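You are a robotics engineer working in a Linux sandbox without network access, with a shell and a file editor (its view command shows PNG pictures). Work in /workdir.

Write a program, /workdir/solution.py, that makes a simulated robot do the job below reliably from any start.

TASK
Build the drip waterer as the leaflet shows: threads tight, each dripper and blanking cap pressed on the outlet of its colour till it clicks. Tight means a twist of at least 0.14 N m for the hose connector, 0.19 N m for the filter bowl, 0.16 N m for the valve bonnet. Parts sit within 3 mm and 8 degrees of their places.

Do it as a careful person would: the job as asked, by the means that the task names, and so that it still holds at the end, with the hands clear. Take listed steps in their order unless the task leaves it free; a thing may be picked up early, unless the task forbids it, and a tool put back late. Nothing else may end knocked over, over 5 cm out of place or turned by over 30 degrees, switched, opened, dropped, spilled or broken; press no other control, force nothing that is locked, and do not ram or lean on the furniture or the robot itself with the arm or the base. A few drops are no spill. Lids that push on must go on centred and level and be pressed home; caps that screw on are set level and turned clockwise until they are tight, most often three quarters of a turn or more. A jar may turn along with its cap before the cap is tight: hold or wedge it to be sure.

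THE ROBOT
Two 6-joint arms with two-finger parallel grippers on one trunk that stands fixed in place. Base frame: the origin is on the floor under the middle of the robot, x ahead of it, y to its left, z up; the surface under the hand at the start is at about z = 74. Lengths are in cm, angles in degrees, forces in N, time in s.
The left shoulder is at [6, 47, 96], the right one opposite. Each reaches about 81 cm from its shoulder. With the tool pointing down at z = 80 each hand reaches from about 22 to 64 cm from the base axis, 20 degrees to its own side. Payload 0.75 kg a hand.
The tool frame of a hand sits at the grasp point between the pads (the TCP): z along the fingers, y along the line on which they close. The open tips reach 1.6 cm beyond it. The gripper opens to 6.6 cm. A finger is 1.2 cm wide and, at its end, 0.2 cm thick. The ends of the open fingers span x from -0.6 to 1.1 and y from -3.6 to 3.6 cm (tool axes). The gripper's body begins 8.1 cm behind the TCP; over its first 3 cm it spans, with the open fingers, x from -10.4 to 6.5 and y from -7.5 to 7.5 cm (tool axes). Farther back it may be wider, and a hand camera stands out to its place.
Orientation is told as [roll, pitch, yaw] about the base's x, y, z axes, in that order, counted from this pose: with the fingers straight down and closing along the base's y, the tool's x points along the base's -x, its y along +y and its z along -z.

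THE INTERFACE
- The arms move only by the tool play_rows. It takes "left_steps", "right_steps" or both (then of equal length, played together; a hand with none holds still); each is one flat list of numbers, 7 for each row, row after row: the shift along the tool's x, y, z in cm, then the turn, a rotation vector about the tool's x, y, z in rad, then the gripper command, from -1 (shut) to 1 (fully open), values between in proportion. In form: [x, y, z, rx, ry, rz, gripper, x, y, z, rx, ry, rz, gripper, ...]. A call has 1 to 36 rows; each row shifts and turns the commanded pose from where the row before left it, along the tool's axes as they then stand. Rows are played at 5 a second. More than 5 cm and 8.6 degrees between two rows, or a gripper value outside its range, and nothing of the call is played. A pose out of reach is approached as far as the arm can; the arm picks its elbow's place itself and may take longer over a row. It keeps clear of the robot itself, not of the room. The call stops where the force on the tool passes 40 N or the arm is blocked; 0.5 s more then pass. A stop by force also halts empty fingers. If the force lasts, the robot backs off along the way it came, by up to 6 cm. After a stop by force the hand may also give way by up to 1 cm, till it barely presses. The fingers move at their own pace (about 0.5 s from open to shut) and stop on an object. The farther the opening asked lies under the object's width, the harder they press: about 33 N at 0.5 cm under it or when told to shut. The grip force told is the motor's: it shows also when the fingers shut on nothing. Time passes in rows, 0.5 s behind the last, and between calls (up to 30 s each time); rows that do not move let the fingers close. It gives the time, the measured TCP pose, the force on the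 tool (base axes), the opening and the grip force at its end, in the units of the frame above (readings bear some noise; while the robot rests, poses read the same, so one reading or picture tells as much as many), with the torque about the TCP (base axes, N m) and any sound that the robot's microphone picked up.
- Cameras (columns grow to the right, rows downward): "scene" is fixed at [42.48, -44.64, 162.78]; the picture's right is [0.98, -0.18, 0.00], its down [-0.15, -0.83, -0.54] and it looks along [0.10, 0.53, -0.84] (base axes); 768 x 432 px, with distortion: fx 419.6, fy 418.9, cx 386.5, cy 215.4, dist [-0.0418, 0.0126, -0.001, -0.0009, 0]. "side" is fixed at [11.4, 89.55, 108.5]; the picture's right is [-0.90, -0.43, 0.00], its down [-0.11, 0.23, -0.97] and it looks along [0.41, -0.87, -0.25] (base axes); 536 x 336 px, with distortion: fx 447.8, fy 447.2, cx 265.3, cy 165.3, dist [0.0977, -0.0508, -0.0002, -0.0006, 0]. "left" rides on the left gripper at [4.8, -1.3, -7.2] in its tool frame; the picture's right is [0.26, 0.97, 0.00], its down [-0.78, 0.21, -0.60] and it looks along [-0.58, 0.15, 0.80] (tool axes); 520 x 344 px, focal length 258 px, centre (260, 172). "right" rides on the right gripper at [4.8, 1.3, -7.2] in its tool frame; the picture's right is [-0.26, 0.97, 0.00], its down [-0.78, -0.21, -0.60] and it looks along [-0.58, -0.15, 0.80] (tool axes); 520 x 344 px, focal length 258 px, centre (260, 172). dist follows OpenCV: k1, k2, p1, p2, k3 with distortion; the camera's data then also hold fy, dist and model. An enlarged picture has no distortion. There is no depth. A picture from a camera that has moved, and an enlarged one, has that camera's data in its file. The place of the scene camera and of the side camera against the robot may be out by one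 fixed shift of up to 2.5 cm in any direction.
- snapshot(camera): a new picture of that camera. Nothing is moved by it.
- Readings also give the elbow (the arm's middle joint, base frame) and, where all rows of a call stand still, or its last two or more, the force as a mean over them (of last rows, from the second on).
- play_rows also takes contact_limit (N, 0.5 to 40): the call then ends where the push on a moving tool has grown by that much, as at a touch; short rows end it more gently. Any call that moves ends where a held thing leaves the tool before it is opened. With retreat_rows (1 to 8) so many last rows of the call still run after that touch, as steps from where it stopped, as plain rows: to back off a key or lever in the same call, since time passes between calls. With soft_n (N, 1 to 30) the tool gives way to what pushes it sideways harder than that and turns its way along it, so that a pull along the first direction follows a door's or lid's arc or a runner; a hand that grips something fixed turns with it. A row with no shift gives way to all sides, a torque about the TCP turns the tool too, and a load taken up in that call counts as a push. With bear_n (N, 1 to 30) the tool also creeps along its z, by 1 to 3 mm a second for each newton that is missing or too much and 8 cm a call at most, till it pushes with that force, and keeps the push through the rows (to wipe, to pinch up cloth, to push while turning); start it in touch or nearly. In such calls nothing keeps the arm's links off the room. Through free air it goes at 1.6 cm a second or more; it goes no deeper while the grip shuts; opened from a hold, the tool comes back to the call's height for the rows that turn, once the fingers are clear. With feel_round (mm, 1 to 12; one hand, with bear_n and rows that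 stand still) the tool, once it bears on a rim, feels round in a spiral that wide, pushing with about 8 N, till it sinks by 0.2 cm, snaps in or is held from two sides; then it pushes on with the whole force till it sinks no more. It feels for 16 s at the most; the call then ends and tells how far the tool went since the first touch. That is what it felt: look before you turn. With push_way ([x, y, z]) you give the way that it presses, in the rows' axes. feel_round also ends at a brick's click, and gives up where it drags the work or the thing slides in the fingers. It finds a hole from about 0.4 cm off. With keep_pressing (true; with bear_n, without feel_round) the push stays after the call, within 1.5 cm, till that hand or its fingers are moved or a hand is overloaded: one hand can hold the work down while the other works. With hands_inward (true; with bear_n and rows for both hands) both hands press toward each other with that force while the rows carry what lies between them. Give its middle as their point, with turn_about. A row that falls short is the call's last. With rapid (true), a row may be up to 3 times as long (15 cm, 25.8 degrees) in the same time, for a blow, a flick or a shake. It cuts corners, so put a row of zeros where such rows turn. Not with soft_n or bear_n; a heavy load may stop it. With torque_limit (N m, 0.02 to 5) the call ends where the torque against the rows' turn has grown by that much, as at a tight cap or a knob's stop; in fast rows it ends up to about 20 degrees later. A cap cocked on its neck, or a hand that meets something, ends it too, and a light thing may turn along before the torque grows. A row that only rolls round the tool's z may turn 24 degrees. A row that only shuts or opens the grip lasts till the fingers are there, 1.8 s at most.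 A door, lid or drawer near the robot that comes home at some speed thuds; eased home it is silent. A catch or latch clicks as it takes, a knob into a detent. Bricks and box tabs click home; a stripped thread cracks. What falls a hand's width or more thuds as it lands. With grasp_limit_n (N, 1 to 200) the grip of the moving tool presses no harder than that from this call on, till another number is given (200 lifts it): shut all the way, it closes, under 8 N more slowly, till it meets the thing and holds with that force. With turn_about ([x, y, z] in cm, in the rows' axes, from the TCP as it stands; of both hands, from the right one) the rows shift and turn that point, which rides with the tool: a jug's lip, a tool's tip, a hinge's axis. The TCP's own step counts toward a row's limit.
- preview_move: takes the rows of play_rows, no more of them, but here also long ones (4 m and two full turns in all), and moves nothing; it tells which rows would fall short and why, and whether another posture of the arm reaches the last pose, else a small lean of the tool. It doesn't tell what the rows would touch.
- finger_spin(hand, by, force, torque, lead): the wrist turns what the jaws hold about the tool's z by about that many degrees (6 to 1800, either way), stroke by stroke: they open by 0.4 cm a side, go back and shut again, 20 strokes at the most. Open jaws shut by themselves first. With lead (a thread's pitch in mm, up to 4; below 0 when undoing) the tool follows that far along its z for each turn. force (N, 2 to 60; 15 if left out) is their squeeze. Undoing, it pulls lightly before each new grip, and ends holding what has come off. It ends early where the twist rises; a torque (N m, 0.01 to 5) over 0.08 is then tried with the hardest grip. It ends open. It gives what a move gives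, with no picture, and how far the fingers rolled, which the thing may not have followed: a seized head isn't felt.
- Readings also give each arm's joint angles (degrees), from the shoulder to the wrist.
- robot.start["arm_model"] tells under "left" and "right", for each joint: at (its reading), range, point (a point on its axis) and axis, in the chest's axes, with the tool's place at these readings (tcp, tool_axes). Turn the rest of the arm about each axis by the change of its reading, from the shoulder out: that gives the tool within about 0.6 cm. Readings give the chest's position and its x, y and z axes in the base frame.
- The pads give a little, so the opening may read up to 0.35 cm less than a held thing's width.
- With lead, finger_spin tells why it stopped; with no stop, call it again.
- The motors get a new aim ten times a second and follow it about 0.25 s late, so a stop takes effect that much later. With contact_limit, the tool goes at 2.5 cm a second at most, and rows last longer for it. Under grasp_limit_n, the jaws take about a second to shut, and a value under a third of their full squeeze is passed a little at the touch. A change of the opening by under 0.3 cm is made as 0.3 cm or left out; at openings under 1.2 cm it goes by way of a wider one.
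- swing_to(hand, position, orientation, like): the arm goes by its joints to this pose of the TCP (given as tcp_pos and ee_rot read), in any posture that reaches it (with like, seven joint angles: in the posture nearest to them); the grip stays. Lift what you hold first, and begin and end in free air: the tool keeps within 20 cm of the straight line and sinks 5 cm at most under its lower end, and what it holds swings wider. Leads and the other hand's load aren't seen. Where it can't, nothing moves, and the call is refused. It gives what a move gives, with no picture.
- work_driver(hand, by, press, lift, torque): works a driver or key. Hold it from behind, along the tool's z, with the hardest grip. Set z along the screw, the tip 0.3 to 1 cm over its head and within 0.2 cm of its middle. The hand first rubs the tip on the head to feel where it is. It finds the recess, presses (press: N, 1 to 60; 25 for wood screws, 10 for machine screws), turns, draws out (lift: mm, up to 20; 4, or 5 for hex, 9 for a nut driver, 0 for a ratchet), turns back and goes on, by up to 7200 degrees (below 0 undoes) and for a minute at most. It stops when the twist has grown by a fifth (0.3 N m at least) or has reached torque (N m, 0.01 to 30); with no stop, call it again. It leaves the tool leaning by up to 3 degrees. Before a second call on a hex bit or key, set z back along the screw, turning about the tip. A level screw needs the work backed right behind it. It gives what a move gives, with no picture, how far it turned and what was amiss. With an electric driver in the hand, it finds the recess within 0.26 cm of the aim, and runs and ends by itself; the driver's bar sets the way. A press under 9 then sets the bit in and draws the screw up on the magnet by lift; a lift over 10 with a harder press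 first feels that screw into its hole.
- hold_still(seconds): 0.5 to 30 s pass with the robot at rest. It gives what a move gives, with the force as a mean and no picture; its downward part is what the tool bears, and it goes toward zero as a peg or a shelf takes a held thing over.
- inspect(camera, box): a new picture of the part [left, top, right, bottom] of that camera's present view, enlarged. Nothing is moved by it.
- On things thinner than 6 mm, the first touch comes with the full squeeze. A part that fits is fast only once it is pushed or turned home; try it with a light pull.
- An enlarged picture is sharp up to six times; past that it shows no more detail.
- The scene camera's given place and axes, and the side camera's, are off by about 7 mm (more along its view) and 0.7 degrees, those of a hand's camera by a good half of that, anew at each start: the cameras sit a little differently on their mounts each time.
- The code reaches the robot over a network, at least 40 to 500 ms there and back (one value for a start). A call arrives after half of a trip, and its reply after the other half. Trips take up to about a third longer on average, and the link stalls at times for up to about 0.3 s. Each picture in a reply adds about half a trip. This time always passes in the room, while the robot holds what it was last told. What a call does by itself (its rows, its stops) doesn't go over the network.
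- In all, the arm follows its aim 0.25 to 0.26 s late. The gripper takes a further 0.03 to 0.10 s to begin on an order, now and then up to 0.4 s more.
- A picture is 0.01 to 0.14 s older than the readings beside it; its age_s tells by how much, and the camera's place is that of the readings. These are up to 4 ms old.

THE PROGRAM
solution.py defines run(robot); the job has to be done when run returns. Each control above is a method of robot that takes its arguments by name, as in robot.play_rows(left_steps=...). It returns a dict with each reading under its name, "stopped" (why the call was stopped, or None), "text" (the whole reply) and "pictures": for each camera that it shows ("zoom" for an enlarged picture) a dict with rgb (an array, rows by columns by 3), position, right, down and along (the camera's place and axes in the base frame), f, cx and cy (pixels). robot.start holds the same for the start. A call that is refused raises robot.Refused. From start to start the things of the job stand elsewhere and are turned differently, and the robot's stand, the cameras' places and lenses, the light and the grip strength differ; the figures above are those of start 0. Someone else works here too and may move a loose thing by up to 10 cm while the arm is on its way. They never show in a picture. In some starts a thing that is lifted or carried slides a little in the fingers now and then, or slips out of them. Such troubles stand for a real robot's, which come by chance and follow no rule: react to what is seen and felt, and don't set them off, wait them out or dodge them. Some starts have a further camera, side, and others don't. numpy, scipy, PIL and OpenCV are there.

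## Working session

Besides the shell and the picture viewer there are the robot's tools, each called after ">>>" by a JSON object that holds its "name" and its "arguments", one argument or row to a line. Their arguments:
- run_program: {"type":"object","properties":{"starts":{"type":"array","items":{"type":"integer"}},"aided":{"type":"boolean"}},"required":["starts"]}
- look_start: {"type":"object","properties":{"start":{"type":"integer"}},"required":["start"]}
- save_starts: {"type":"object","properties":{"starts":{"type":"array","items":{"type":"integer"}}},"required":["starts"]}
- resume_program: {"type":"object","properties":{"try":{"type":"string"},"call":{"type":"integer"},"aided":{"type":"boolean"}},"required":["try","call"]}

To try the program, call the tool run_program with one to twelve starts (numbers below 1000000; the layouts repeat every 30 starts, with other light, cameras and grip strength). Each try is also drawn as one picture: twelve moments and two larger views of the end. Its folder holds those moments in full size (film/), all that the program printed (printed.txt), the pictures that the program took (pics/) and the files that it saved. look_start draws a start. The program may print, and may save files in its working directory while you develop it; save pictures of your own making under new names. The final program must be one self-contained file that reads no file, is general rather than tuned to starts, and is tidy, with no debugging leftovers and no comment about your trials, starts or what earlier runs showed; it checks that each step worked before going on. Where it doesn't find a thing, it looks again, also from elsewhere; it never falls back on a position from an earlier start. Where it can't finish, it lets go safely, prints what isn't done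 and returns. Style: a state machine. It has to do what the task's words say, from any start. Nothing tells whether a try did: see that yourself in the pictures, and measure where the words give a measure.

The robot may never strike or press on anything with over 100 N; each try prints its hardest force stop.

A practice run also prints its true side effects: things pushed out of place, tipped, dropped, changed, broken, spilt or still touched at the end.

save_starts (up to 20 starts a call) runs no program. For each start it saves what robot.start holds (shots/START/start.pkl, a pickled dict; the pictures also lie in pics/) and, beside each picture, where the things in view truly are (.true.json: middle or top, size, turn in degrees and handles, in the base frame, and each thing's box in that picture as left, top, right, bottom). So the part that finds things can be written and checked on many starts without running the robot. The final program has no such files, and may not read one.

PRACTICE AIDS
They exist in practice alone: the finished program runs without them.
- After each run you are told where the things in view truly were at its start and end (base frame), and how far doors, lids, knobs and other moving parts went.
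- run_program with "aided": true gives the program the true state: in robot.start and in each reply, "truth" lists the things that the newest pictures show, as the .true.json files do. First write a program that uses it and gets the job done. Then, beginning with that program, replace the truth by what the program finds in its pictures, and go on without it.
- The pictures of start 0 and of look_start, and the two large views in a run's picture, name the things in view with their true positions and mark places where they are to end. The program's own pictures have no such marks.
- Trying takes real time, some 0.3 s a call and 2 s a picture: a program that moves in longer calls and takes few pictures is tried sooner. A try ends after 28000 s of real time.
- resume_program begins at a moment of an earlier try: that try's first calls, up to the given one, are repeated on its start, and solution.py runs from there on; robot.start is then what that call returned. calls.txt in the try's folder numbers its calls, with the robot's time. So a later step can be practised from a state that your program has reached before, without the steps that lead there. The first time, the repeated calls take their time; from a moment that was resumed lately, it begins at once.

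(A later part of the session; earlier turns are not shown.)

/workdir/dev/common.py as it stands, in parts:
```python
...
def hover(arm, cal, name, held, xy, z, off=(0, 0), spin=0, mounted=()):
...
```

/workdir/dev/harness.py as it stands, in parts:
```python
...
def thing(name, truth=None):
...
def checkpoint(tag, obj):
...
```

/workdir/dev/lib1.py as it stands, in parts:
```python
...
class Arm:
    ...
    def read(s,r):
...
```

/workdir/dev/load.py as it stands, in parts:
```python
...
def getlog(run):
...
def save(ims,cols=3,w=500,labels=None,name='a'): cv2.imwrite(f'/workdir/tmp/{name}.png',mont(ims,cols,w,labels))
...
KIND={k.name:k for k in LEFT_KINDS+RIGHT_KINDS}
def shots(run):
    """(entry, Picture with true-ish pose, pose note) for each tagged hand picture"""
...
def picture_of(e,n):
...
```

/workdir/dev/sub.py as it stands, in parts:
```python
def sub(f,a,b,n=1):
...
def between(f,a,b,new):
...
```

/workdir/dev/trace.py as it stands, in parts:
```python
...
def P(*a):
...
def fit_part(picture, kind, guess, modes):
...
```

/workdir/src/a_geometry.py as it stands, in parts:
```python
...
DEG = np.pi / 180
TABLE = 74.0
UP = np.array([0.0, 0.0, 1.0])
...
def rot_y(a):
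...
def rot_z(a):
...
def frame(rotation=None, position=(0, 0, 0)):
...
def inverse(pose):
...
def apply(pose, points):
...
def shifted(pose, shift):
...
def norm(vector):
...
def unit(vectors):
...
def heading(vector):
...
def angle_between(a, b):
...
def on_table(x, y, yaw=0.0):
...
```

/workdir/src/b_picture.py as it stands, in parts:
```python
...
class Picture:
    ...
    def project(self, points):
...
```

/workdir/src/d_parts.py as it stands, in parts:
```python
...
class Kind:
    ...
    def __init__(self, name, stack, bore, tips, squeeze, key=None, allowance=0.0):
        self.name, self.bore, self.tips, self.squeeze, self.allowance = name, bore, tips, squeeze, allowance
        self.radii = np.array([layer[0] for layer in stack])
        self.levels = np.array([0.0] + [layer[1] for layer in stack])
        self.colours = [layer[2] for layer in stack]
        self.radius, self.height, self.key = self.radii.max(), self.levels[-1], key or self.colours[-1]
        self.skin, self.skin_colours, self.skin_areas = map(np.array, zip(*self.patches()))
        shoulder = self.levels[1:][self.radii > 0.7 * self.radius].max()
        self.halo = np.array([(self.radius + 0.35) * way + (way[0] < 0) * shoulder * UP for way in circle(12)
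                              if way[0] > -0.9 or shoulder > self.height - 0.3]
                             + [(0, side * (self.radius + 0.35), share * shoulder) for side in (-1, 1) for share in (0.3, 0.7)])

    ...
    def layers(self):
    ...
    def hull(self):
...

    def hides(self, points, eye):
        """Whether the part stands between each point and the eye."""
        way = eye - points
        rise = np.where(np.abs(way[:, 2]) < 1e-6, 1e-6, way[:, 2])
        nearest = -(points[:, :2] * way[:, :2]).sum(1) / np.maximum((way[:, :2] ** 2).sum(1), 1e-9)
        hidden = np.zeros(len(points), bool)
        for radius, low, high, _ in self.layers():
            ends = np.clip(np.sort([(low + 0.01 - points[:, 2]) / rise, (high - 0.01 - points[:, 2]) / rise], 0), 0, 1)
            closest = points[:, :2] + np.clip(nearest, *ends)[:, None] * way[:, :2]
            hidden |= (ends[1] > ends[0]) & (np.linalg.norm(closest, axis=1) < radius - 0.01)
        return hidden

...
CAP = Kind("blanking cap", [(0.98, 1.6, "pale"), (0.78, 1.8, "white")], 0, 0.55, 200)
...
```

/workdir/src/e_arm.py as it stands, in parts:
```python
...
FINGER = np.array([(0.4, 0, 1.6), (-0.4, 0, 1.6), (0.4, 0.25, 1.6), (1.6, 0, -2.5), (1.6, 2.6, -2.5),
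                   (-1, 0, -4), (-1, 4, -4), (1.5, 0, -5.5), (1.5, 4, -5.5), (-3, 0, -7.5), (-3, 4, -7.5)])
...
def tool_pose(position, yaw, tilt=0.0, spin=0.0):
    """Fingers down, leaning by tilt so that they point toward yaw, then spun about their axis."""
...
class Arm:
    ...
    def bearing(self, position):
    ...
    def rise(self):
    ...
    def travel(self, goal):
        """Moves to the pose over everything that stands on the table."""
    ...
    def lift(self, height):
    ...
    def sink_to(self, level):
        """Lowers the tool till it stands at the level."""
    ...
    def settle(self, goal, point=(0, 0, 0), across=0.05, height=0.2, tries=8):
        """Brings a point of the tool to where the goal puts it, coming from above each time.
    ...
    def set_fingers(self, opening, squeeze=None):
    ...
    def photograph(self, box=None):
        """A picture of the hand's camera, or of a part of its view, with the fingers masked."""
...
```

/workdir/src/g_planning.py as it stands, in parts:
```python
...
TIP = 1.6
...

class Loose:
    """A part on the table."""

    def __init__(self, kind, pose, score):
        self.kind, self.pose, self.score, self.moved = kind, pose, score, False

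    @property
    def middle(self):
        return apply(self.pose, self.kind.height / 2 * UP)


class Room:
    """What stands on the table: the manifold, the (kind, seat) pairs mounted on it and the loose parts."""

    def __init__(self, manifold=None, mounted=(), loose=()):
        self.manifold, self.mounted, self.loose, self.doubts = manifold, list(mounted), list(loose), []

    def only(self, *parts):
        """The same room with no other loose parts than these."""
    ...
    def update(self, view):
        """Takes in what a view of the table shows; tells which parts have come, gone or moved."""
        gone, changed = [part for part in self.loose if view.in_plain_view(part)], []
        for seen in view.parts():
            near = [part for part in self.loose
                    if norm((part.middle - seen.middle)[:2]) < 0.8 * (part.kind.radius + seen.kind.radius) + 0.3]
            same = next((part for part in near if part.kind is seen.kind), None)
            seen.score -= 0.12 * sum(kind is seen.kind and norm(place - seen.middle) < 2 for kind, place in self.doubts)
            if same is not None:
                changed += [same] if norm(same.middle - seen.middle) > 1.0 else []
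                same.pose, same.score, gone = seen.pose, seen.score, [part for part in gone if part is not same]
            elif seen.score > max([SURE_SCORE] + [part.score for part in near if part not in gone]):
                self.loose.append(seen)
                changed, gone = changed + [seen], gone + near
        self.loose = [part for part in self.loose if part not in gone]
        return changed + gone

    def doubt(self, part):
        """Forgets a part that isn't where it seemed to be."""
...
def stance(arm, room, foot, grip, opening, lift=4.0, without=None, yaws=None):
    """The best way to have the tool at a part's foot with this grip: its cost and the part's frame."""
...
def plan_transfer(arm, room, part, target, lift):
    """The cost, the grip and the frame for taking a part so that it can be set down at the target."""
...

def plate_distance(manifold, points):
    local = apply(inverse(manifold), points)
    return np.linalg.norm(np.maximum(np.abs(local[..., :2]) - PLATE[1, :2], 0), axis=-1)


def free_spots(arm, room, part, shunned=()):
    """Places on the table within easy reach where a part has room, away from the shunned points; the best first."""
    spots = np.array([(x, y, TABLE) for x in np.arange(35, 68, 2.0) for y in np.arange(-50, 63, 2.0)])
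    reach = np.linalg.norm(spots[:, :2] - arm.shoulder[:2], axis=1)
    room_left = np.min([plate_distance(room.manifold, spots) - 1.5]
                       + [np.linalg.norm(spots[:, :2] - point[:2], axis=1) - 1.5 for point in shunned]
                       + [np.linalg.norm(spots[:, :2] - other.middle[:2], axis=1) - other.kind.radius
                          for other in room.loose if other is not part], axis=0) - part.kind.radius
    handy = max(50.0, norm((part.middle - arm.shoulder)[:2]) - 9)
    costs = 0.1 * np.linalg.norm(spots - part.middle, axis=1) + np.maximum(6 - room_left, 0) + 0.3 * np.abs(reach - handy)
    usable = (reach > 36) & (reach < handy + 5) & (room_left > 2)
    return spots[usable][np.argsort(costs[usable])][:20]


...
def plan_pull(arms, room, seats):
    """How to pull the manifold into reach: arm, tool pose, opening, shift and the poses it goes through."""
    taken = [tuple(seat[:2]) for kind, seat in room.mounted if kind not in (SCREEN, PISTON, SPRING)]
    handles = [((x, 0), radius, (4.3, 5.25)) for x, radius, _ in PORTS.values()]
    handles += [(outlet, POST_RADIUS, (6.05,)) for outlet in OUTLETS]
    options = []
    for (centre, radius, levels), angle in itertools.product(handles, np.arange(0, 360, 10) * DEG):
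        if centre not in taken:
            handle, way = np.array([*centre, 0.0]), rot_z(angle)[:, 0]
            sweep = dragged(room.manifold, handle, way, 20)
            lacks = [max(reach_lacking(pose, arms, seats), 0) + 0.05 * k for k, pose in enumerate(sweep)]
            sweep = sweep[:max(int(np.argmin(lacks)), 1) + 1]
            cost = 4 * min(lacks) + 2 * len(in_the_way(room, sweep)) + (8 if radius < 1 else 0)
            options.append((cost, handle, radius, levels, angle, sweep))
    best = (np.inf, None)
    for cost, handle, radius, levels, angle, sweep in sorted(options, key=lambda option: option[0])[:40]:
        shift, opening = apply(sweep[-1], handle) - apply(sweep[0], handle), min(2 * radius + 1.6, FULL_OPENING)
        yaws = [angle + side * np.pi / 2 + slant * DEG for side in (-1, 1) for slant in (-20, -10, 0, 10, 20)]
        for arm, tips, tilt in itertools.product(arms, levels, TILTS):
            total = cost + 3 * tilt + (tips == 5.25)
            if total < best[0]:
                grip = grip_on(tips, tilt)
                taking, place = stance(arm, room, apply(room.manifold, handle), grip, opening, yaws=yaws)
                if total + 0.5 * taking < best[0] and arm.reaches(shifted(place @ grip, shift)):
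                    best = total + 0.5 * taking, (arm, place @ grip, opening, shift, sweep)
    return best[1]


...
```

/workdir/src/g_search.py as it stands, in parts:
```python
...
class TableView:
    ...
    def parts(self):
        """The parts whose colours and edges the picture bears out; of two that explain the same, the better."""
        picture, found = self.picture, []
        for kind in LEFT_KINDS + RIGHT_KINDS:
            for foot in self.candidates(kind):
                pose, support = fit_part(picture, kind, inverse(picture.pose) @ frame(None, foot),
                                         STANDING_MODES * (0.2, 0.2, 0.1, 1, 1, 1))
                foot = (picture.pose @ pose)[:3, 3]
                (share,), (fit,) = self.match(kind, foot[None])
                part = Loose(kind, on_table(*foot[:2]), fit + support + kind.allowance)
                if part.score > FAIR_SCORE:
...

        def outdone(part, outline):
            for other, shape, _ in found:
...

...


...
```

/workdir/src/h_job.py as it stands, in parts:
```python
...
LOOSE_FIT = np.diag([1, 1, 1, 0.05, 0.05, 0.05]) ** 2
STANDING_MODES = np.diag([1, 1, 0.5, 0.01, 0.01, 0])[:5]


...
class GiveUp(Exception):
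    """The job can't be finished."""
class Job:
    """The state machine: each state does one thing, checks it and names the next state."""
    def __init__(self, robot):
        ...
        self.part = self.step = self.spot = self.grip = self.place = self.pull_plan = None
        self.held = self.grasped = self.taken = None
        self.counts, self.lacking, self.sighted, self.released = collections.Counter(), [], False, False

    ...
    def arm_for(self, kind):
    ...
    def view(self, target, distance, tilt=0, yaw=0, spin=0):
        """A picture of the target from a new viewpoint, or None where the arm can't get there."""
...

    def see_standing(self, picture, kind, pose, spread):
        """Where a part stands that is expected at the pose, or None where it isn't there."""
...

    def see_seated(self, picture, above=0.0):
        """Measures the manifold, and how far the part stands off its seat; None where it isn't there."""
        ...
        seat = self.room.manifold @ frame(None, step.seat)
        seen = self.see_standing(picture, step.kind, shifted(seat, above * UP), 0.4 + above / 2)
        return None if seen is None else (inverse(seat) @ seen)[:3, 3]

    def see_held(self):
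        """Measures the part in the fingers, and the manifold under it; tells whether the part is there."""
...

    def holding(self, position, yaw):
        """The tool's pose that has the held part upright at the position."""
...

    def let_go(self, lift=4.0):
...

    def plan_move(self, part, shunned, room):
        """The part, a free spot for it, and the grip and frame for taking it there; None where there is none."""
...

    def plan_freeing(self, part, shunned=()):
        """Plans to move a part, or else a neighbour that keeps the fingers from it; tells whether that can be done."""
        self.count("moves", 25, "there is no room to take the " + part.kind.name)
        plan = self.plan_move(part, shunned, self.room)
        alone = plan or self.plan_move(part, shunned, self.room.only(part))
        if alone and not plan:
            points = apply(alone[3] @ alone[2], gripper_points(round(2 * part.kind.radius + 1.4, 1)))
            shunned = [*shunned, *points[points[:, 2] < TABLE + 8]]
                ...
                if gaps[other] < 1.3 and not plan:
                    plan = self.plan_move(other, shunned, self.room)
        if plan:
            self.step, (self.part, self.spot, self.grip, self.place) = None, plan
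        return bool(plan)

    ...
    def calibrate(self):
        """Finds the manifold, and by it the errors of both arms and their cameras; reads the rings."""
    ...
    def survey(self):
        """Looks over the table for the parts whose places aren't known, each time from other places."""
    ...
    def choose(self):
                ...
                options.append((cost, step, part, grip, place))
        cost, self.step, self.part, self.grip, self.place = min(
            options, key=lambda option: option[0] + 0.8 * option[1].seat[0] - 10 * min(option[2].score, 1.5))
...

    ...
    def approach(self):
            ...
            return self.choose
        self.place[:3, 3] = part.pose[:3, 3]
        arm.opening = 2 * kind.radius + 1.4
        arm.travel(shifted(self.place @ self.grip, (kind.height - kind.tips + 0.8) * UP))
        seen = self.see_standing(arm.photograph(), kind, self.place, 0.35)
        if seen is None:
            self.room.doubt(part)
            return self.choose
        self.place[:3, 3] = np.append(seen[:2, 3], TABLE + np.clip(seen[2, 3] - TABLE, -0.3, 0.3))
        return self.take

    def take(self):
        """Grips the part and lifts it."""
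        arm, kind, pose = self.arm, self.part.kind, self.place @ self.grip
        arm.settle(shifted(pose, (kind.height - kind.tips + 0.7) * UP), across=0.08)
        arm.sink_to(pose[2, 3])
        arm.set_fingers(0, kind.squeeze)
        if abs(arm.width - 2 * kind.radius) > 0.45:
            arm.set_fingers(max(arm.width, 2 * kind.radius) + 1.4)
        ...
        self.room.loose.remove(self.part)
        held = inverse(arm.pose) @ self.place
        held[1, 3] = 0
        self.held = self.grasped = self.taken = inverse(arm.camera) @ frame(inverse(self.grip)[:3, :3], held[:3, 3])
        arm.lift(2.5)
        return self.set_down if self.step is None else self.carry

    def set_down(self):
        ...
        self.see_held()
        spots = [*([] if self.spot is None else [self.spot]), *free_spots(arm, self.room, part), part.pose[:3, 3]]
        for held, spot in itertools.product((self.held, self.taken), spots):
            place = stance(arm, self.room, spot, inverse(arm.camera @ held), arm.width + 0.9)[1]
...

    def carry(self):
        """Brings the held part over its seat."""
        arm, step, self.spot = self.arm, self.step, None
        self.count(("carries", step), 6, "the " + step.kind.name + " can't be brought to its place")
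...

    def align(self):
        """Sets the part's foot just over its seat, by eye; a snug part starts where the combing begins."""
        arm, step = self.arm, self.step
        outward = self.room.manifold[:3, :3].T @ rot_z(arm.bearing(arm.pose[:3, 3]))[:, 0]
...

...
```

>>> {"name": "run_program", "arguments": {
  "starts": [48,51,67,54],
  "aided": true
}}

```text
start 48: the program ran to its end; ended at 2036 s after 1061 calls; force stops 0; side effects: none; picture: runs/026_start48/film.png
truly, at the start (base frame, cm): drip manifold middle [60.8, 17.0, 77.5], turned -66.0 degrees; filter screen middle [56.8, 57.4, 76.6], turned -88.0 degrees; valve piston middle [57.8, 38.8, 75.7], turned -62.0 degrees; valve spring middle [49.3, 44.3, 75.0], turned -58.0 degrees; filter bowl middle [38.5, 61.6, 77.1], turned -54.0 degrees; valve bonnet middle [67.7, 57.4, 76.5], turned -95.0 degrees; hose connector middle [54.9, 44.1, 76.1], turned -98.0 degrees; blue dripper middle [63.5, -10.0, 75.5], turned -63.0 degrees; yellow dripper middle [38.1, 4.8, 75.5], turned -82.0 degrees; green dripper middle [40.7, -9.4, 75.5], turned -122.0 degrees; red dripper middle [51.3, -14.5, 75.5], turned -98.0 degrees; blanking cap middle [56.1, -5.4, 74.9], turned -70.0 degrees; blanking cap middle [55.1, -22.7, 74.9], turned -65.0 degrees
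truly, at the end (base frame, cm): drip manifold middle [45.3, 7.0, 77.5], turned -56.0 degrees; filter screen middle [40.8, 13.7, 82.4], turned -141.0 degrees; valve piston middle [44.6, 8.0, 81.5], turned -30.0 degrees; valve spring middle [44.6, 8.1, 83.2], turned -109.0 degrees; filter bowl middle [40.9, 13.7, 82.9], turned -112.0 degrees; valve bonnet middle [44.7, 8.0, 82.4], turned -139.0 degrees; hose connector middle [37.1, 19.4, 82.0], turned -153.0 degrees; blue dripper middle [50.3, 4.3, 81.4], turned -59.0 degrees; yellow dripper middle [55.4, -3.4, 81.4], turned -112.0 degrees; green dripper middle [48.5, -2.4, 81.4], turned -123.0 degrees; red dripper middle [51.0, -6.2, 81.4], turned -121.0 degrees; blanking cap middle [52.8, 0.5, 80.7], turned -62.0 degrees; blanking cap middle [45.9, 1.4, 80.7], turned -43.0 degrees
left: 0 {'states': 142, 'surveys': 2, 'moves': 2, 'pulls': 3}

start 51: the program ran to its end; ended at 794 s after 490 calls; force stops 0; side effects: none; picture: runs/026_start51/film.png
truly, at the start (base frame, cm): drip manifold middle [58.1, 10.0, 77.5], turned -96.0 degrees; filter screen middle [57.0, 41.5, 76.6], turned -105.0 degrees; valve piston middle [67.6, 34.1, 75.7], turned -108.0 degrees; valve spring middle [59.5, 30.8, 75.0], turned -109.0 degrees; filter bowl middle [54.4, 49.4, 77.1], turned -71.0 degrees; valve bonnet middle [76.9, 52.4, 76.5], turned -111.0 degrees; hose connector middle [44.2, 32.3, 76.1], turned -77.0 degrees; blue dripper middle [49.6, -18.3, 75.5], turned -83.0 degrees; yellow dripper middle [57.2, -16.1, 75.5], turned -96.0 degrees; green dripper middle [48.3, -24.9, 75.5], turned -111.0 degrees; red dripper middle [64.4, -23.4, 75.5], turned -101.0 degrees; blanking cap middle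 [61.6, -17.3, 74.9], turned -116.0 degrees; blanking cap middle [57.7, -23.0, 74.9], turned -65.0 degrees
truly, at the end (base frame, cm): drip manifold middle [47.0, 8.1, 77.5], turned -88.0 degrees; filter screen middle [46.8, 16.1, 82.4], turned -133.0 degrees; valve piston middle [64.5, 33.8, 74.9], turned -110.0 degrees; valve spring middle [59.5, 30.8, 75.0], turned -109.0 degrees; filter bowl middle [46.8, 16.1, 82.9], turned -118.0 degrees; valve bonnet middle [76.9, 52.4, 76.5], turned -111.0 degrees; hose connector middle [44.2, 32.3, 76.1], turned -77.0 degrees; blue dripper middle [49.6, -18.3, 75.5], turned -83.0 degrees; yellow dripper middle [57.2, -16.1, 75.5], turned -96.0 degrees; green dripper middle [48.3, -24.9, 75.5], turned -111.0 degrees; red dripper middle [64.4, -23.4, 75.5], turned -101.0 degrees; blanking cap middle [61.6, -17.3, 74.9], turned -116.0 degrees; blanking cap middle [57.7, -23.0, 74.9], turned -65.0 degrees
302 !! take valve piston Dropped stopped in row 1 (left hand): the held thing left the tool; the commanded pose is
363 !! take valve piston Dropped stopped in row 2 (left hand): the held thing left the tool; the commanded pose is
486 !! survey valve piston GiveUp parts can't be found
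Not finished: parts can't be found. Not done: valve piston, valve spring, valve bonnet, hose connector, blue dripper, yellow dripper, green dripper, red dripper, blanking cap, blanking cap.
left: 10 {'states': 82, 'surveys': 15, 'vain surveys': 2, 'pulls': 1, 'drops': 2}

start 67: the program ran to its end; ended at 1646 s after 1016 calls; force stops 0; side effects: none; picture: runs/026_start67/film.png
truly, at the start (base frame, cm): drip manifold middle [59.4, 11.0, 77.5], turned -85.0 degrees; filter screen middle [47.9, 38.2, 76.6], turned -81.0 degrees; valve piston middle [69.2, 33.4, 75.7], turned -81.0 degrees; valve spring middle [62.6, 41.4, 75.0], turned -111.0 degrees; filter bowl middle [38.8, 49.5, 77.1], turned -53.0 degrees; valve bonnet middle [46.1, 53.9, 76.5], turned -65.0 degrees; hose connector middle [57.8, 32.7, 76.1], turned -87.0 degrees; blue dripper middle [71.7, -16.3, 75.5], turned -59.0 degrees; yellow dripper middle [41.4, -8.7, 75.5], turned -74.0 degrees; green dripper middle [61.8, -26.9, 75.5], turned -92.0 degrees; red dripper middle [62.3, -20.0, 75.5], turned -111.0 degrees; blanking cap middle [49.5, -14.1, 74.9], turned -74.0 degrees; blanking cap middle [52.7, -23.4, 74.9], turned -122.0 degrees
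truly, at the end (base frame, cm): drip manifold middle [45.1, 6.0, 77.5], turned -75.0 degrees; filter screen middle [43.1, 13.7, 82.4], turned -110.0 degrees; valve piston middle [44.8, 7.2, 81.5], turned -155.0 degrees; valve spring middle [44.8, 7.2, 83.2], turned -166.0 degrees; filter bowl middle [43.1, 13.7, 82.9], turned -110.0 degrees; valve bonnet middle [44.8, 7.2, 82.4], turned -134.0 degrees; hose connector middle [41.4, 20.3, 82.0], turned -118.0 degrees; blue dripper middle [48.9, 1.8, 81.4], turned 14.0 degrees; yellow dripper middle [51.2, -7.1, 81.4], turned -77.0 degrees; green dripper middle [45.0, -4.0, 81.4], turned -43.0 degrees; red dripper middle [46.1, -8.4, 81.4], turned -82.0 degrees; blanking cap middle [50.0, -2.7, 80.7], turned -118.0 degrees; blanking cap middle [43.8, 0.5, 80.7], turned -99.0 degrees
left: 0 {'states': 121, 'surveys': 1, 'moves': 2, 'pulls': 1}

start 54: the program ran to its end; ended at 1533 s after 1000 calls; force stops 0; side effects: none; picture: runs/026_start54/film.png
truly, at the start (base frame, cm): drip manifold middle [54.7, 12.6, 77.5], turned -115.0 degrees; filter screen middle [44.4, 35.8, 76.6], turned -109.0 degrees; valve piston middle [63.3, 34.5, 75.7], turned -72.0 degrees; valve spring middle [68.4, 34.2, 75.0], turned -106.0 degrees; filter bowl middle [63.9, 42.4, 77.1], turned -104.0 degrees; valve bonnet middle [54.3, 48.4, 76.5], turned -65.0 degrees; hose connector middle [56.5, 35.6, 76.1], turned -72.0 degrees; blue dripper middle [54.9, -19.7, 75.5], turned -79.0 degrees; yellow dripper middle [37.3, -8.5, 75.5], turned -92.0 degrees; green dripper middle [47.6, -18.0, 75.5], turned -113.0 degrees; red dripper middle [61.2, -10.7, 75.5], turned -64.0 degrees; blanking cap middle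 [66.5, -9.5, 74.9], turned -124.0 degrees; blanking cap middle [56.6, -31.7, 74.9], turned -51.0 degrees
truly, at the end (base frame, cm): drip manifold middle [43.7, 11.5, 77.5], turned -108.0 degrees; filter screen middle [46.1, 19.1, 82.4], turned -124.0 degrees; valve piston middle [44.0, 12.7, 81.5], turned -112.0 degrees; filter bowl middle [46.1, 19.1, 82.9], turned -145.0 degrees; valve bonnet middle [44.1, 12.7, 82.4], turned -125.0 degrees; hose connector middle [48.2, 25.6, 82.0], turned -123.0 degrees; blue dripper middle [44.6, 6.0, 81.4], turned -51.0 degrees; yellow dripper middle [41.8, -2.8, 81.4], turned -110.0 degrees; green dripper middle [38.3, 3.2, 81.4], turned -89.0 degrees; red dripper middle [36.9, -1.2, 81.4], turned -43.0 degrees; blanking cap middle [43.2, 1.6, 80.7], turned -72.0 degrees; blanking cap middle [39.7, 7.5, 80.7], turned -14.0 degrees
left: 0 {'states': 129, 'surveys': 2, 'pulls': 1, 'moves': 1}
```

```bash
cd /workdir && cat dev/follow.py; awk '$2>=285 && $2<=380' runs/026_start51/trace.txt | cut -c1-200; python3 - <<'E'
exec(open('dev/load.py').read())
log=getlog('026_start51')
for e in log:
    if e['kind'] in('play_rows','snapshot') and (296<=e['n']<=304 or 357<=e['n']<=365):
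        r=e['r'];t=[t for t in r.get('truth') or [] if t['name']=='valve piston']
        print(e['n'],e['kind'][:4],len(e['kw'].get('left_steps',[]))//7,r.get('left_tcp_pos'),r.get('left_grip_width'),r.get('left_gripper_force'),r.get('left_force'),[(x['centre'],x['tilt']) for x in t],[l[:200] for l in r['text'].split('\n') if 'stop' in l or 'sound' in l])
E
```

```text
# follow.py RUN a b name...: tool readings and true part places in the manifold frame, only where they change
exec(open('/workdir/dev/load.py').read())
log=getlog(sys.argv[1]);a,b=int(sys.argv[2]),int(sys.argv[3]);names=sys.argv[4:];last=None
for e in log:
    if e['kind'] in('note','check') or not a<=e['n']<=b or not e['r'].get('truth'): continue
    r=e['r'];T=r['truth'];M=inverse(manT(T)) if any(t['name']=='drip manifold' for t in T) else None
    s=' '.join('%s %s t%d'%(n[:3],np.round(apply(M,t['centre']) if M is not None and '-w' not in names else t['centre'],1).tolist(),t['tilt']) for n in names for t in T if n in t['name']).replace(', ',' ')
    side='left' if 'left_steps' in e['kw'] else 'right' if 'right_steps' in e['kw'] else None
    x=[l[:70] for l in r['text'].split('\n') if l.startswith(('heard','stopped'))]
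    if s!=last or x: print(e['n'],e['tag'][:6],('z%.2f F%s w%.2f'%(r[side+'_tcp_pos'][2],np.round(r[side+'_force']).astype(int).tolist(),r[side+'_grip_width'])).replace(', ',' ') if side else '',s,x or '')
    last=s
 471 294 approach > take  / s0.94
 484 302 !! take valve piston Dropped stopped in row 1 (left hand): the held thing left the tool; the commanded pose is now the measured one
 486 303 after_drop > choose  set2:0.08
 486 303 choose > survey 
 539 341 survey > choose  / / / / / / / / /
 539 341 choose > survey 
 549 347 survey > choose  / +piston@63,34:1.38 /
 549 347 choose > approach valve piston -> seat tilt 20 az 9 at [63.94 34.84]
 563 356 approach > take  / s0.58
 578 363 !! take valve piston Dropped stopped in row 2 (left hand): the held thing left the tool; the commanded pose is now the measured one
 581 364 after_drop > choose  set4:0.10
 581 364 choose > survey 
 589 370 survey > choose  / +piston@64,34:1.45 /
 589 370 choose > approach valve piston -> seat tilt 20 az 9 at [64.17 34.11]
 603 379 approach > take  / s0.52
296 play 9 [67.15, 33.82, 79.62] 3.16 0.1 [-9.9, 2.9, 2.4] [([67.6, 34.1, 75.7], 0)] []
297 play 6 [67.21, 33.73, 77.57] 3.16 0.2 [1.4, 0.1, 3.5] [([67.6, 34.1, 75.7], 0)] []
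298 play 1 [67.2, 33.73, 77.31] 3.16 0.0 [3.1, -0.7, 2.7] [([67.6, 34.1, 75.7], 0)] []
299 play 1 [67.19, 33.73, 77.08] 3.16 0.0 [2.3, 0.0, 4.3] [([67.6, 34.1, 75.7], 0)] []
300 play 2 [67.18, 33.72, 77.02] 1.71 14.5 [-3.2, 1.0, 6.3] [([67.6, 33.9, 75.7], 0)] []
301 play 2 [66.85, 33.71, 79.18] 1.77 0.1 [9.2, -1.1, -5.0] [([66.3, 34.2, 75.9], 31)] []
302 play 1 [66.86, 33.65, 79.4] 0.0 22.6 [5.8, -1.7, 0.1] [([64.8, 34.8, 74.9], 90)] ['stopped in row 1 (left hand): the held thing left the tool; the commanded pose is now the measured one']
303 play 9 [66.97, 33.69, 93.55] 0.0 22.6 [-0.3, 1.0, -5.6] [([64.8, 34.8, 74.9], 90)] []
304 play 13 [42.29, 46.32, 93.35] 6.58 0.0 [9.5, -1.1, -1.1] [([64.8, 34.8, 74.9], 90)] []
357 play 9 [63.89, 34.45, 79.77] 3.16 0.0 [3.0, -0.5, 3.1] [([64.8, 34.8, 74.9], 90)] []
358 play 9 [63.78, 34.03, 79.51] 3.16 0.0 [-0.3, 1.0, 3.4] [([64.8, 34.8, 74.9], 90)] []
359 play 9 [63.85, 34.34, 79.54] 3.16 0.1 [1.3, -0.1, 3.6] [([64.8, 34.8, 74.9], 90)] []
360 play 9 [63.9, 34.14, 79.61] 3.16 0.1 [3.7, -0.7, 3.6] [([64.8, 34.8, 74.9], 90)] []
361 play 6 [63.79, 34.14, 76.93] 3.16 0.0 [-0.1, 0.8, 3.2] [([64.8, 34.8, 74.9], 90)] []
362 play 2 [63.81, 34.09, 76.89] 1.54 13.9 [3.6, -0.5, 7.3] [([64.5, 34.2, 74.9], 90)] []
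363 play 2 [63.5, 34.21, 78.9] 0.0 1.8 [-9.5, 2.6, -0.6] [([64.5, 34.2, 74.9], 90)] ['stopped in row 2 (left hand): the held thing left the tool; the commanded pose is now the measured one']
364 play 9 [63.39, 34.27, 93.38] 0.0 1.6 [0.0, 0.5, -5.5] [([64.5, 34.2, 74.9], 90)] []
365 play 10 [39.08, 37.66, 94.96] 6.55 0.1 [9.2, -1.4, -1.9] [([64.5, 34.2, 74.9], 90)] []
```

```bash
cd /workdir && cp -r src src_v26 && python3 - <<'E'
exec(open('dev/sub.py').read())
f='src/d_parts.py'
sub(f,'''        shoulder = self.levels[1:][self.radii > 0.7 * self.radius].max()
''','''        shoulder = self.levels[1:][self.radii > 0.7 * self.radius].max()
        self.waist = shoulder / 2
''')
sub(f,'''    def hides(self, points, eye):''','''    def posture(self, pitch):
        """The part's frame when it touches the table at this pitch, with its waist over the origin."""
        lowest = min((level - self.waist) * np.cos(pitch) - radius * abs(np.sin(pitch))
                     for radius, *levels, _ in self.layers() for level in levels)
        return frame(rot_y(pitch), -lowest * UP) @ frame(None, -self.waist * UP)

    def resting(self, pose):
        """The nearest pose in which the part stands, lies or stands on its head on the table."""
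        pitch = np.round(angle_between(pose[:3, 2], UP) / (np.pi / 2)) * np.pi / 2
        return on_table(*apply(pose, self.waist * UP)[:2], heading(pose[:, 2])) @ self.posture(pitch)

    def hides(self, points, eye):''')
f='src/g_planning.py'
sub(f,'''        return apply(self.pose, self.kind.height / 2 * UP)
''','''        return apply(self.pose, self.kind.height / 2 * UP)

    @property
    def upright(self):
        return self.pose[2, 2] > 0.7

    @property
    def lying(self):
        return abs(self.pose[2, 2]) < 0.7
''')
sub(f,'''def plate_distance(''','''def turning_grip(kind, pitch, tilt):
    """The tool's pose in the frame of a part at this pitch, with tips that clear the table at any other pitch."""
    inset = min((min(kind.radius, kind.waist) - 0.52) / 0.75, 0.8)
    return frame(rot_y(-pitch), kind.waist * UP) @ tool_pose((0, 0, 0), 0, tilt) @ frame(None, (inset - TIP) * UP)


def landing(arm, room, part, spot, pitch, grip):
    """The part's frame for setting it down at this pitch, or None; a lying part gets its top toward the arm."""
    kind, opening, yaws = part.kind, 2 * part.kind.radius + 0.9, None
    if abs(pitch) > 45 * DEG:
        before, tilt, _ = RAISING[0]
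        onward = kind.posture(before) @ turning_grip(kind, before, tilt)
        yaws = [yaw + (pitch > 0) * np.pi for yaw in arm.bearing(spot) + np.arange(-40, 41, 20) * DEG
                if stance(arm, room, spot, onward, opening + 0.5, without=part, yaws=[yaw])[0] < 6]
    place = stance(arm, room, spot, kind.posture(pitch) @ grip, opening, without=part, yaws=yaws)[1]
    return None if place is None else place @ kind.posture(pitch)


def plan_turn(arm, room, part, spots):
    """Plans to stand a fallen part up, or else to lay it so that this can be done next."""
    kind, below = part.kind, np.append(apply(part.pose, part.kind.waist * UP)[:2], TABLE)
    for ways in (RAISING, SHIFTING) if part.lying else (LAYING,):
        options = []
        for (before, tilt, after), roll in itertools.product(ways, ROLLS if part.lying else (0,)):
            grip, rest = turning_grip(kind, before, tilt), kind.posture(before)
            yaws = [heading(part.pose[:, 2]) + (before < 0) * np.pi] if part.lying else None
            rolled = frame(rot_z(roll)) @ grip
            cost, place = stance(arm, room, below, rest @ rolled, 2 * kind.radius + 1.4, 5.0, part, yaws)
            if place is not None:
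                options.append((cost + 8 * abs(roll), grip, rolled, place @ rest, [after, before]))
        for (_, grip, rolled, place, pitches), spot in itertools.product(sorted(options, key=lambda o: o[0])[:3], spots):
            if landing(arm, room, part, spot, pitches[0], grip) is not None:
                return Move(part, rolled, place, spot, pitches)
    return None


def plan_move(arm, room, part, shunned):
    """Plans to take a part to a free spot; None where that can't be done."""
    spots = free_spots(arm, room, part, shunned)
    if not part.upright:
        return plan_turn(arm, room, part, spots)
    for spot in spots:
        _, grip, place = plan_transfer(arm, room, part, spot, 4.0)
        if grip is not None:
            return Move(part, grip, place, spot, [0.0])
    return None


def plate_distance(''')
sub(f,'''

class Loose:''','''# Ways to turn a fallen part: its pitch when taken, the tool's tilt then, and its pitch when set down.
RAISING = np.array([(-90, 48, -6), (90, -36, 6)]) * DEG
SHIFTING = np.array([(pitch, tilt, pitch) for pitch in (-90, 90) for tilt in (0, 14, 26, 38)]) * DEG
LAYING = np.array([(-180, 48, -96), (180, -36, 96)]) * DEG
ROLLS = np.array([0, 12, -12, 24, -24]) * DEG

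# A part, the tool's pose in its frame, that frame, and where and at which pitches it may be set down.
Move = collections.namedtuple("Move", "part grip place spot pitches")


class Loose:''')
sub(f,"handy = max(50.0, norm((part.middle - arm.shoulder)[:2]) - 9)","handy = max(50.0, norm((part.middle - arm.shoulder)[:2]) - 9) if part.upright else 47.0")
sub(f,'''                changed += [same] if norm(same.middle - seen.middle) > 1.0 else []''','''                moved = norm(same.middle - seen.middle) > 1.0 or angle_between(same.pose[:3, 2], seen.pose[:3, 2]) > 0.2
                changed += [same] if moved else []''')
f='src/h_job.py'
between(f,'    def plan_move(self','    def plan_freeing','')
sub(f,'''        plan = self.plan_move(part, shunned, self.room)
        alone = plan or self.plan_move(part, shunned, self.room.only(part))
        if alone and not plan:
            points = apply(alone[3] @ alone[2], gripper''','''        plan = plan_move(self.arm_for(part.kind), self.room, part, shunned)
        alone = plan or plan_move(self.arm_for(part.kind), self.room.only(part), part, shunned)
        if alone and not plan:
            points = apply(alone.place @ alone.grip, gripper''')
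sub(f,'plan = self.plan_move(other, shunned, self.room)','plan = plan_move(self.arm_for(other.kind), self.room, other, shunned)')
sub(f,'self.step, (self.part, self.spot, self.grip, self.place) = None, plan','self.step, (self.part, self.grip, self.place, self.spot, self.pitches) = None, plan')
sub(f,'self.held = self.grasped = self.taken = None','self.held = self.grasped = self.taken = self.pitches = None')
sub(f,'''        options = []
        for step, part in itertools.product(self.steps, self.room.loose):
            if step.stage == self.steps[0].stage and part.kind is step.kind:
''','''        fallen = [part for part in self.room.loose if part.kind in due and not part.upright]
        if fallen and self.plan_freeing(fallen[0]):
            return self.approach
        options, self.spot, self.pitches = [], None, [0.0]
        for step, part in itertools.product(self.steps, self.room.loose):
            if step.stage == self.steps[0].stage and part.kind is step.kind and part.upright:
''')
sub(f,'''        cost, self.step, self.part, self.grip, self.place = min(''','''        if not options:
            raise GiveUp("the " + due[0].name + " can't be stood up")
        cost, self.step, self.part, self.grip, self.place = min(''')
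between(f,'        self.place[:3, 3] = part.pose[:3, 3]\n','        arm.set_fingers(0, kind.squeeze)','''        self.place[:3, 3] = part.pose[:3, 3]
        arm.opening = 2 * kind.radius + 1.4
        arm.travel(self.hover())
        seen = self.see_resting(arm.photograph(), kind, self.place, 0.35)
        if seen is None:
            self.room.doubt(part)
            return self.choose
        seen[2, 3] = self.place[2, 3] + np.clip(seen[2, 3] - self.place[2, 3], -0.3, 0.3)
        self.place = seen if part.lying else frame(self.place[:3, :3], seen[:3, 3])
        return self.take

    def take(self):
        """Grips the part and lifts it."""
        arm, kind = self.arm, self.part.kind
        arm.settle(self.hover(), across=0.08)
        arm.sink_to((self.place @ self.grip)[2, 3])
''')
between(f,'        held = inverse(arm.pose) @ self.place','        arm.lift(2.5)','''        held = inverse(arm.pose) @ self.place
        axis = unit(held[:3, 2] * (1, 0, 1))
        held = frame(np.transpose([np.cross((0, 1, 0), axis), (0, 1, 0), axis]), held[:3, 3] * (1, 0, 1))
        self.held = self.grasped = self.taken = inverse(arm.camera) @ held
''')
between(f,'        for held, spot in itertools.product((self.held','    def carry(self)','''        for pitch, held, spot in itertools.product(self.pitches, (self.held, self.taken), spots):
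            place = landing(arm, self.room, part, spot, pitch, inverse(arm.camera @ held))
            if place is not None:
                break
        else:
            raise GiveUp("there is no room to set down the " + part.kind.name)
        self.held = self.grasped = held
        arm.travel(shifted(place @ inverse(arm.camera @ held), 2.5 * UP))
        self.see_held()
        goal = place @ inverse(arm.camera @ self.held)
        arm.settle(shifted(goal, 1.0 * UP), across=0.4)
        arm.sink_to(goal[2, 3] - 0.05)
        part.pose, part.moved = part.kind.resting(arm.pose @ arm.camera @ self.held), True
        self.room.loose.append(part)
        self.let_go()
        return self.choose

''')
sub(f,"*free_spots(arm, self.room, part), part.pose[:3, 3]]","*free_spots(arm, self.room, part),\n                 np.append(part.middle[:2], TABLE)]")
sub(f,'arm, step, self.spot = self.arm, self.step, None','arm, step = self.arm, self.step')
between(f,'    def see_standing(','    def see_seated','''    def see_resting(self, picture, kind, pose, spread):
        """Where a part rests that is expected at the pose, or None where it isn't there."""
        seen, support = fit_resting(picture, kind, pose, spread)
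        return seen if support > 0.42 else None

''')
sub(f,'self.see_standing(','self.see_resting(',0)
sub(f,'''    def holding(self''','''    def hover(self):
        """The tool's pose straight over its grip, with the tips just above the part."""
        pose = self.place @ self.grip
        top = apply(self.place, self.part.kind.hull())[:, 2].max()
        return shifted(pose, (top + 0.7 - apply(pose, FINGER[:2])[:, 2].min()) * UP)

    def holding(self''')
sub(f,'STANDING_MODES = np.diag([1, 1, 0.5, 0.01, 0.01, 0])[:5]\n','')
open('src/d_parts.py','a').write('''

def fit_resting(picture, kind, pose, spread):
    """Fits a part that rests on something, near this pose in the base frame."""
    steps = [np.append(way * spread, 0 * way) for way in np.diag([1, 1, 0.5]) @ pose[:3, :3]]
    turns = np.diag([0.01, 0.01, 0.3 * spread * (abs(pose[2, 2]) < 0.7)]) @ pose[:3, :3]
    steps += [np.append(np.cross(kind.waist * UP, way), way) for way in turns if norm(way)]
    seen, support = fit_part(picture, kind, inverse(picture.pose) @ pose, np.array(steps))
    return picture.pose @ seen, support
''')
sub('src/g_search.py','''                pose, support = fit_part(picture, kind, inverse(picture.pose) @ frame(None, foot),
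                                         STANDING_MODES * (0.2, 0.2, 0.1, 1, 1, 1))
                foot = (picture.pose @ pose)[:3, 3]
''','''                pose, support = fit_resting(picture, kind, frame(None, foot), 0.2)
                foot = pose[:3, 3]
''')
E
cat > dev/tip_over.py <<'E'
# dev: lay parts down (and turn some over), photograph them
def _lay(job, part, ways):
    global LAYING, RAISING
    arm = job.arm_for(part.kind); kind = part.kind
    below = np.append(apply(part.pose, kind.waist * UP)[:2], TABLE); part2 = Loose(kind, kind.resting(part.pose @ frame(rot_y(1.57))), 1)
    for before, tilt, after in np.array(ways) * DEG:
        grip, rest = turning_grip(kind, before, tilt), kind.posture(before)
        yaws = [heading(part.pose[:, 2]) + (before < 0) * np.pi] if part.lying else None
        cost, place = stance(arm, job.room, below, rest @ grip, 2 * kind.radius + 1.4, 5.0, part, yaws)
        if place is None: continue
        for spot in free_spots(arm, job.room, part2):
            if landing(arm, job.room, part, spot, after, grip) is not None:
                job.step, (job.part, job.grip, job.place, job.spot, job.pitches) = None, Move(part, grip, place @ rest, spot, [after]); return True
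    return False
_landing = landing
def landing(arm, room, part, spot, pitch, grip):
    if not globals().get('FREE'): return _landing(arm, room, part, spot, pitch, grip)
    place = stance(arm, room, spot, part.kind.posture(pitch) @ grip, 2 * part.kind.radius + .9, without=part)[1]
    return None if place is None else place @ part.kind.posture(pitch)
def _photos(job, part):
    SPY.tag = 'fallen ' + part.kind.name
    for d, tilt, yaw in ((23, 0, 0), (34, 0, 30), (23, 20, -50), (18, 0, 60)): job.view(part.middle, d, tilt, yaw)
    P('TRUTH', part.kind.name, part.middle, [(t['centre'], t['tilt']) for t in thing(part.kind.name)])
def _do(job, part, ways, look=True):
    if not _lay(job, part, ways): P('no plan', part.kind.name); return False
    s = job.approach; up = Room.update
    Room.update = lambda self, view: []
    try:
        for _ in range(3):
            s = s()
            if s.__name__ == 'choose': break
    finally: Room.update = up
    if part not in job.room.loose: return False
    _photos(job, part); return True
def main(robot):
    job = SPY.job = Job(robot); job.calibrate(); job.survey(); globals()['FREE'] = True
    for name in TIP_NAMES:
        part = [p for p in job.room.loose if p.kind.name == name and p.upright][0]
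        try:
            if _do(job, part, [(0, -36, -84), (0, 48, 84)]) and name in FLIP_NAMES and (name != 'blanking cap' or sum(p.kind is CAP and p.upright for p in job.room.loose)):
                _do(job, part, [(90, 48, 174), (-90, -36, -174)])
        except (Dropped, Obstructed, GiveUp) as e: job.held = None; job.arm.set_fingers(6.6); job.arm.rise()
    job.part = None; checkpoint('fallen', (job, 'choose'))
TIP_NAMES = ['valve piston', 'valve spring', 'hose connector', 'filter screen', 'valve bonnet', 'filter bowl', 'blanking cap', 'blanking cap', 'red dripper', 'yellow dripper']
FLIP_NAMES = ['blanking cap']
E
dev/build.sh dev/harness.py dev/trace.py dev/tip_over.py
```

```text
2271 solution.py
```

>>> {"name": "run_program", "arguments": {
  "starts": [48],
  "aided": true
}}

```text
start 48: the program ran to its end; ended at 1039 s after 525 calls; force stops 1, the hardest at 40 N; side effects: none; picture: runs/027_start48/film.png
truly, at the start (base frame, cm): drip manifold middle [60.8, 17.0, 77.5], turned -66.0 degrees; filter screen middle [56.8, 57.4, 76.6], turned -88.0 degrees; valve piston middle [57.8, 38.8, 75.7], turned -62.0 degrees; valve spring middle [49.3, 44.3, 75.0], turned -58.0 degrees; filter bowl middle [38.5, 61.6, 77.1], turned -54.0 degrees; valve bonnet middle [67.7, 57.4, 76.5], turned -95.0 degrees; hose connector middle [54.9, 44.1, 76.1], turned -98.0 degrees; blue dripper middle [63.5, -10.0, 75.5], turned -63.0 degrees; yellow dripper middle [38.1, 4.8, 75.5], turned -82.0 degrees; green dripper middle [40.7, -9.4, 75.5], turned -122.0 degrees; red dripper middle [51.3, -14.5, 75.5], turned -98.0 degrees; blanking cap middle [56.1, -5.4, 74.9], turned -70.0 degrees; blanking cap middle [55.1, -22.7, 74.9],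 turned -65.0 degrees
truly, at the end (base frame, cm): drip manifold middle [60.8, 17.0, 77.5], turned -66.0 degrees; filter screen middle [51.2, 48.4, 75.4], turned -51.0 degrees; valve piston middle [51.2, 52.7, 74.9], turned 47.0 degrees; valve spring middle [49.1, 59.9, 74.7], turned 6.0 degrees; filter bowl middle [43.3, 45.9, 76.4], turned -140.0 degrees; valve bonnet middle [52.9, 43.7, 75.8], turned 36.0 degrees; hose connector middle [48.8, 36.5, 76.1], turned -101.0 degrees; blue dripper middle [63.5, -10.0, 75.5], turned -63.0 degrees; yellow dripper middle [34.5, -5.1, 75.2], turned 96.0 degrees; green dripper middle [40.7, -9.4, 75.5], turned -122.0 degrees; red dripper middle [50.2, -36.7, 75.2], turned -26.0 degrees; blanking cap middle [42.3, -18.4, 75.0], turned 178.0 degrees; blanking cap middle [48.6, -27.5, 75.0], turned 166.0 degrees
232 !! set_down filter screen Obstructed stopped in row 1 (left hand): the force on the tool passed its limit at 4
```

```bash
cd /workdir && cut -c1-190 runs/027_start48/trace.txt | sed -n 3,60p; python3 dev/follow.py 027_start48 215 234 screen piston spring bowl -w | cut -c1-200; rm -f tmp/a.png; python3 - <<'E'
exec(open('dev/load.py').read())
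ims=[]
for e,n in shots('027_start48'):
    if e['tag'].startswith('fallen'):
        p=picture_of(e,n);k=KIND[e['tag'][7:]];ts=[t for t in e['r']['truth'] if t['name']==k.name]
        cs=[apply(inverse(p.pose),t['centre']) for t in ts]
        if not cs: ims.append(np.zeros((128,128,3),np.uint8));continue
        c=min(cs,key=lambda c:norm(p.project(c)-(260,90)));u=p.project(c);h=(np.hypot(k.radius,k.height/2)+.8)*p.f/c[2];s=128/(2*h)
        ims.append(cv2.warpAffine(p.rgb[:,:,::-1],np.array([[s,0,64-s*u[0]],[0,s,64-s*u[1]]]),(128,128),flags=cv2.INTER_CUBIC))
save(ims,12,128)
E
```

```text
 180  95 approach > take  s0.90
 198 104 take > set_down w 1.67 held-plan [ 0.06 -0.   -0.12] set3:0.04
 227 119 set_down > choose  s0.84 s0.79 set1:0.10
 259 137 TRUTH valve piston [50.59 52.18 74.88] [([50.6, 52.1, 74.9], 90)]
 279 147 approach > take  s0.78
 297 154 take > set_down w 1.37 held-plan [-0.12 -0.   -0.  ] set4:0.08
 323 169 set_down > choose  s0.67 s0.78 s0.72 set1:0.26
 356 187 TRUTH valve spring [48.89 59.55 74.68] [([49.1, 59.9, 74.7], 90)]
 377 197 approach > choose  s0.00
 398 206 approach > take  s0.89
 414 213 take > set_down w 2.70 held-plan [ 0.18 -0.    0.26] set3:0.05
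 456 232 !! set_down filter screen Obstructed stopped in row 1 (left hand): the force on the tool passed its limit at 40 N (the readings are from after the 
 480 243 approach > take  s0.92 s0.90 set8:0.57 s0.93
 493 248 take > set_down w 3.53 held-plan [-0.19 -0.    0.26] set2:0.07
 531 266 set_down > choose  s0.82 s0.75 set4:0.14
 563 284 TRUTH valve bonnet [53.4  43.43 75.81] [([52.9, 43.7, 75.8], 90)]
 578 293 approach > take  s0.54
 593 299 take > set_down w 4.60 held-plan [ 0.41 -0.    0.15] set3:0.05
 618 312 set_down > choose  s0.76 s0.76 set1:0.11
 650 329 TRUTH filter bowl [42.96 45.81 76.41] [([43.3, 45.9, 76.4], 90)]
 673 340 approach > take  s0.85
 684 345 take > set_down w 1.75 held-plan [ 0.04 -0.    0.05] set2:0.09
 711 360 set_down > choose  s0.96 s0.96 set1:0.29
 744 378 TRUTH blanking cap [ 48.9  -27.76  74.98] [([56.1, -5.4, 74.9], 0), ([48.6, -27.5, 75.0], 90)]
 744 378 no plan blanking cap
 766 388 approach > take  s0.85
 779 394 take > set_down w 1.79 held-plan [-0.27 -0.    0.04] set2:0.03
 810 409 set_down > choose  s0.91 s0.85 set2:0.08
 843 427 TRUTH blanking cap [ 42.73 -18.13  74.98] [([42.3, -18.4, 75.0], 90), ([48.6, -27.5, 75.0], 90)]
 862 437 approach > take  s0.65
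 875 443 take > set_down w 2.28 held-plan [-0.13 -0.    0.06] set2:0.06
 903 456 set_down > choose  s0.77 s0.80 set2:0.04
 936 474 TRUTH red dripper [ 50.49 -36.55  75.22] [([50.2, -36.7, 75.2], 90)]
 958 484 approach > take  s0.64
 975 492 take > set_down w 2.28 held-plan [ 0.09 -0.    0.04] set3:0.07
1005 507 set_down > choose  s0.87 s0.81 set2:0.10
1038 525 TRUTH yellow dripper [34.5  -4.24 75.22] [([34.5, -5.1, 75.2], 90)]
215 set_do  scr [56.7 57.2 79.0] t1 pis [50.6 52.1 74.9] t90 spr [49.1 59.9 74.7] t90 bow [38.5 61.6 77.1] t0 
216 set_do z92.52 F[-2 -1 -5] w2.70 scr [56.8 57.4 92.5] t0 pis [50.6 52.1 74.9] t90 spr [49.1 59.9 74.7] t90 bow [38.5 61.6 77.1] t0 
217 set_do z92.85 F[11 -4 -2] w2.70 scr [53.0 43.8 92.3] t83 pis [50.6 52.1 74.9] t90 spr [49.1 59.9 74.7] t90 bow [38.5 61.6 77.1] t0 
218 set_do z78.39 F[-7 3 3] w2.70 scr [53.2 43.8 78.1] t84 pis [50.6 52.1 74.9] t90 spr [49.1 59.9 74.7] t90 bow [38.5 61.6 77.1] t0 
219 set_do z78.36 F[-7 2 3] w2.70 scr [53.3 43.7 78.0] t84 pis [50.6 52.1 74.9] t90 spr [49.1 59.9 74.7] t90 bow [38.5 61.6 77.1] t0 
221 set_do z77.74 F[6 1 14] w2.70 scr [53.7 44.0 77.5] t85 pis [50.6 52.1 74.9] t90 spr [49.1 59.9 74.7] t90 bow [38.5 61.6 77.1] t0 
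223 set_do z77.69 F[11 5 27] w2.70 scr [53.6 44.0 77.4] t85 pis [50.6 52.1 74.9] t90 spr [49.1 59.9 74.7] t90 bow [38.5 61.6 77.1] t0 
224 set_do z77.64 F[11 5 27] w2.70 scr [53.5 44.0 77.4] t85 pis [50.6 52.1 74.9] t90 spr [49.1 59.9 74.7] t90 bow [38.5 61.6 77.1] t0 
225 set_do z77.64 F[11 6 35] w2.70 scr [53.5 43.9 77.4] t85 pis [50.6 52.1 74.9] t90 spr [49.1 59.9 74.7] t90 bow [38.5 61.6 77.1] t0 
226 set_do z77.64 F[8 7 34] w2.70 scr [53.4 43.8 77.4] t85 pis [50.6 52.1 74.9] t90 spr [49.1 59.9 74.7] t90 bow [38.5 61.6 77.1] t0 
227 set_do z77.59 F[10 6 38] w2.70 scr [53.4 43.9 77.4] t85 pis [50.6 52.1 74.9] t90 spr [49.1 59.9 74.7] t90 bow [38.5 61.6 77.1] t0 
228 set_do z77.91 F[2 0 2] w2.70 scr [53.7 44.0 77.6] t85 pis [50.6 52.1 74.9] t90 spr [49.1 59.9 74.7] t90 bow [38.5 61.6 77.1] t0 
229 set_do z77.77 F[-16 6 30] w2.70 scr [54.1 43.9 77.5] t86 pis [50.6 52.1 74.9] t90 spr [49.1 59.9 74.7] t90 bow [38.5 61.6 77.1] t0 
230 set_do z77.80 F[-16 5 31] w2.70 scr [54.3 43.8 77.6] t86 pis [50.6 52.1 74.9] t90 spr [49.1 59.9 74.7] t90 bow [38.5 61.6 77.1] t0 
231 set_do z77.81 F[-17 5 33] w2.70 scr [54.4 43.8 77.6] t86 pis [50.6 52.1 74.9] t90 spr [49.1 59.9 74.7] t90 bow [38.5 61.6 77.1] t0 
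232 set_do z77.91 F[-4 1 6] w2.70 scr [54.5 43.7 77.6] t87 pis [50.6 52.1 74.9] t90 spr [49.1 59.9 74.7] t90 bow [38.5 61.6 77.1] t0 ['stopped in row 1 (left hand): the force on the tool passed its li
233 set_do z77.92 F[-3 1 1] w6.57 scr [54.9 45.1 75.4] t90 pis [50.6 52.1 74.9] t90 spr [49.1 59.9 74.7] t90 bow [38.5 61.6 77.1] t0 
```

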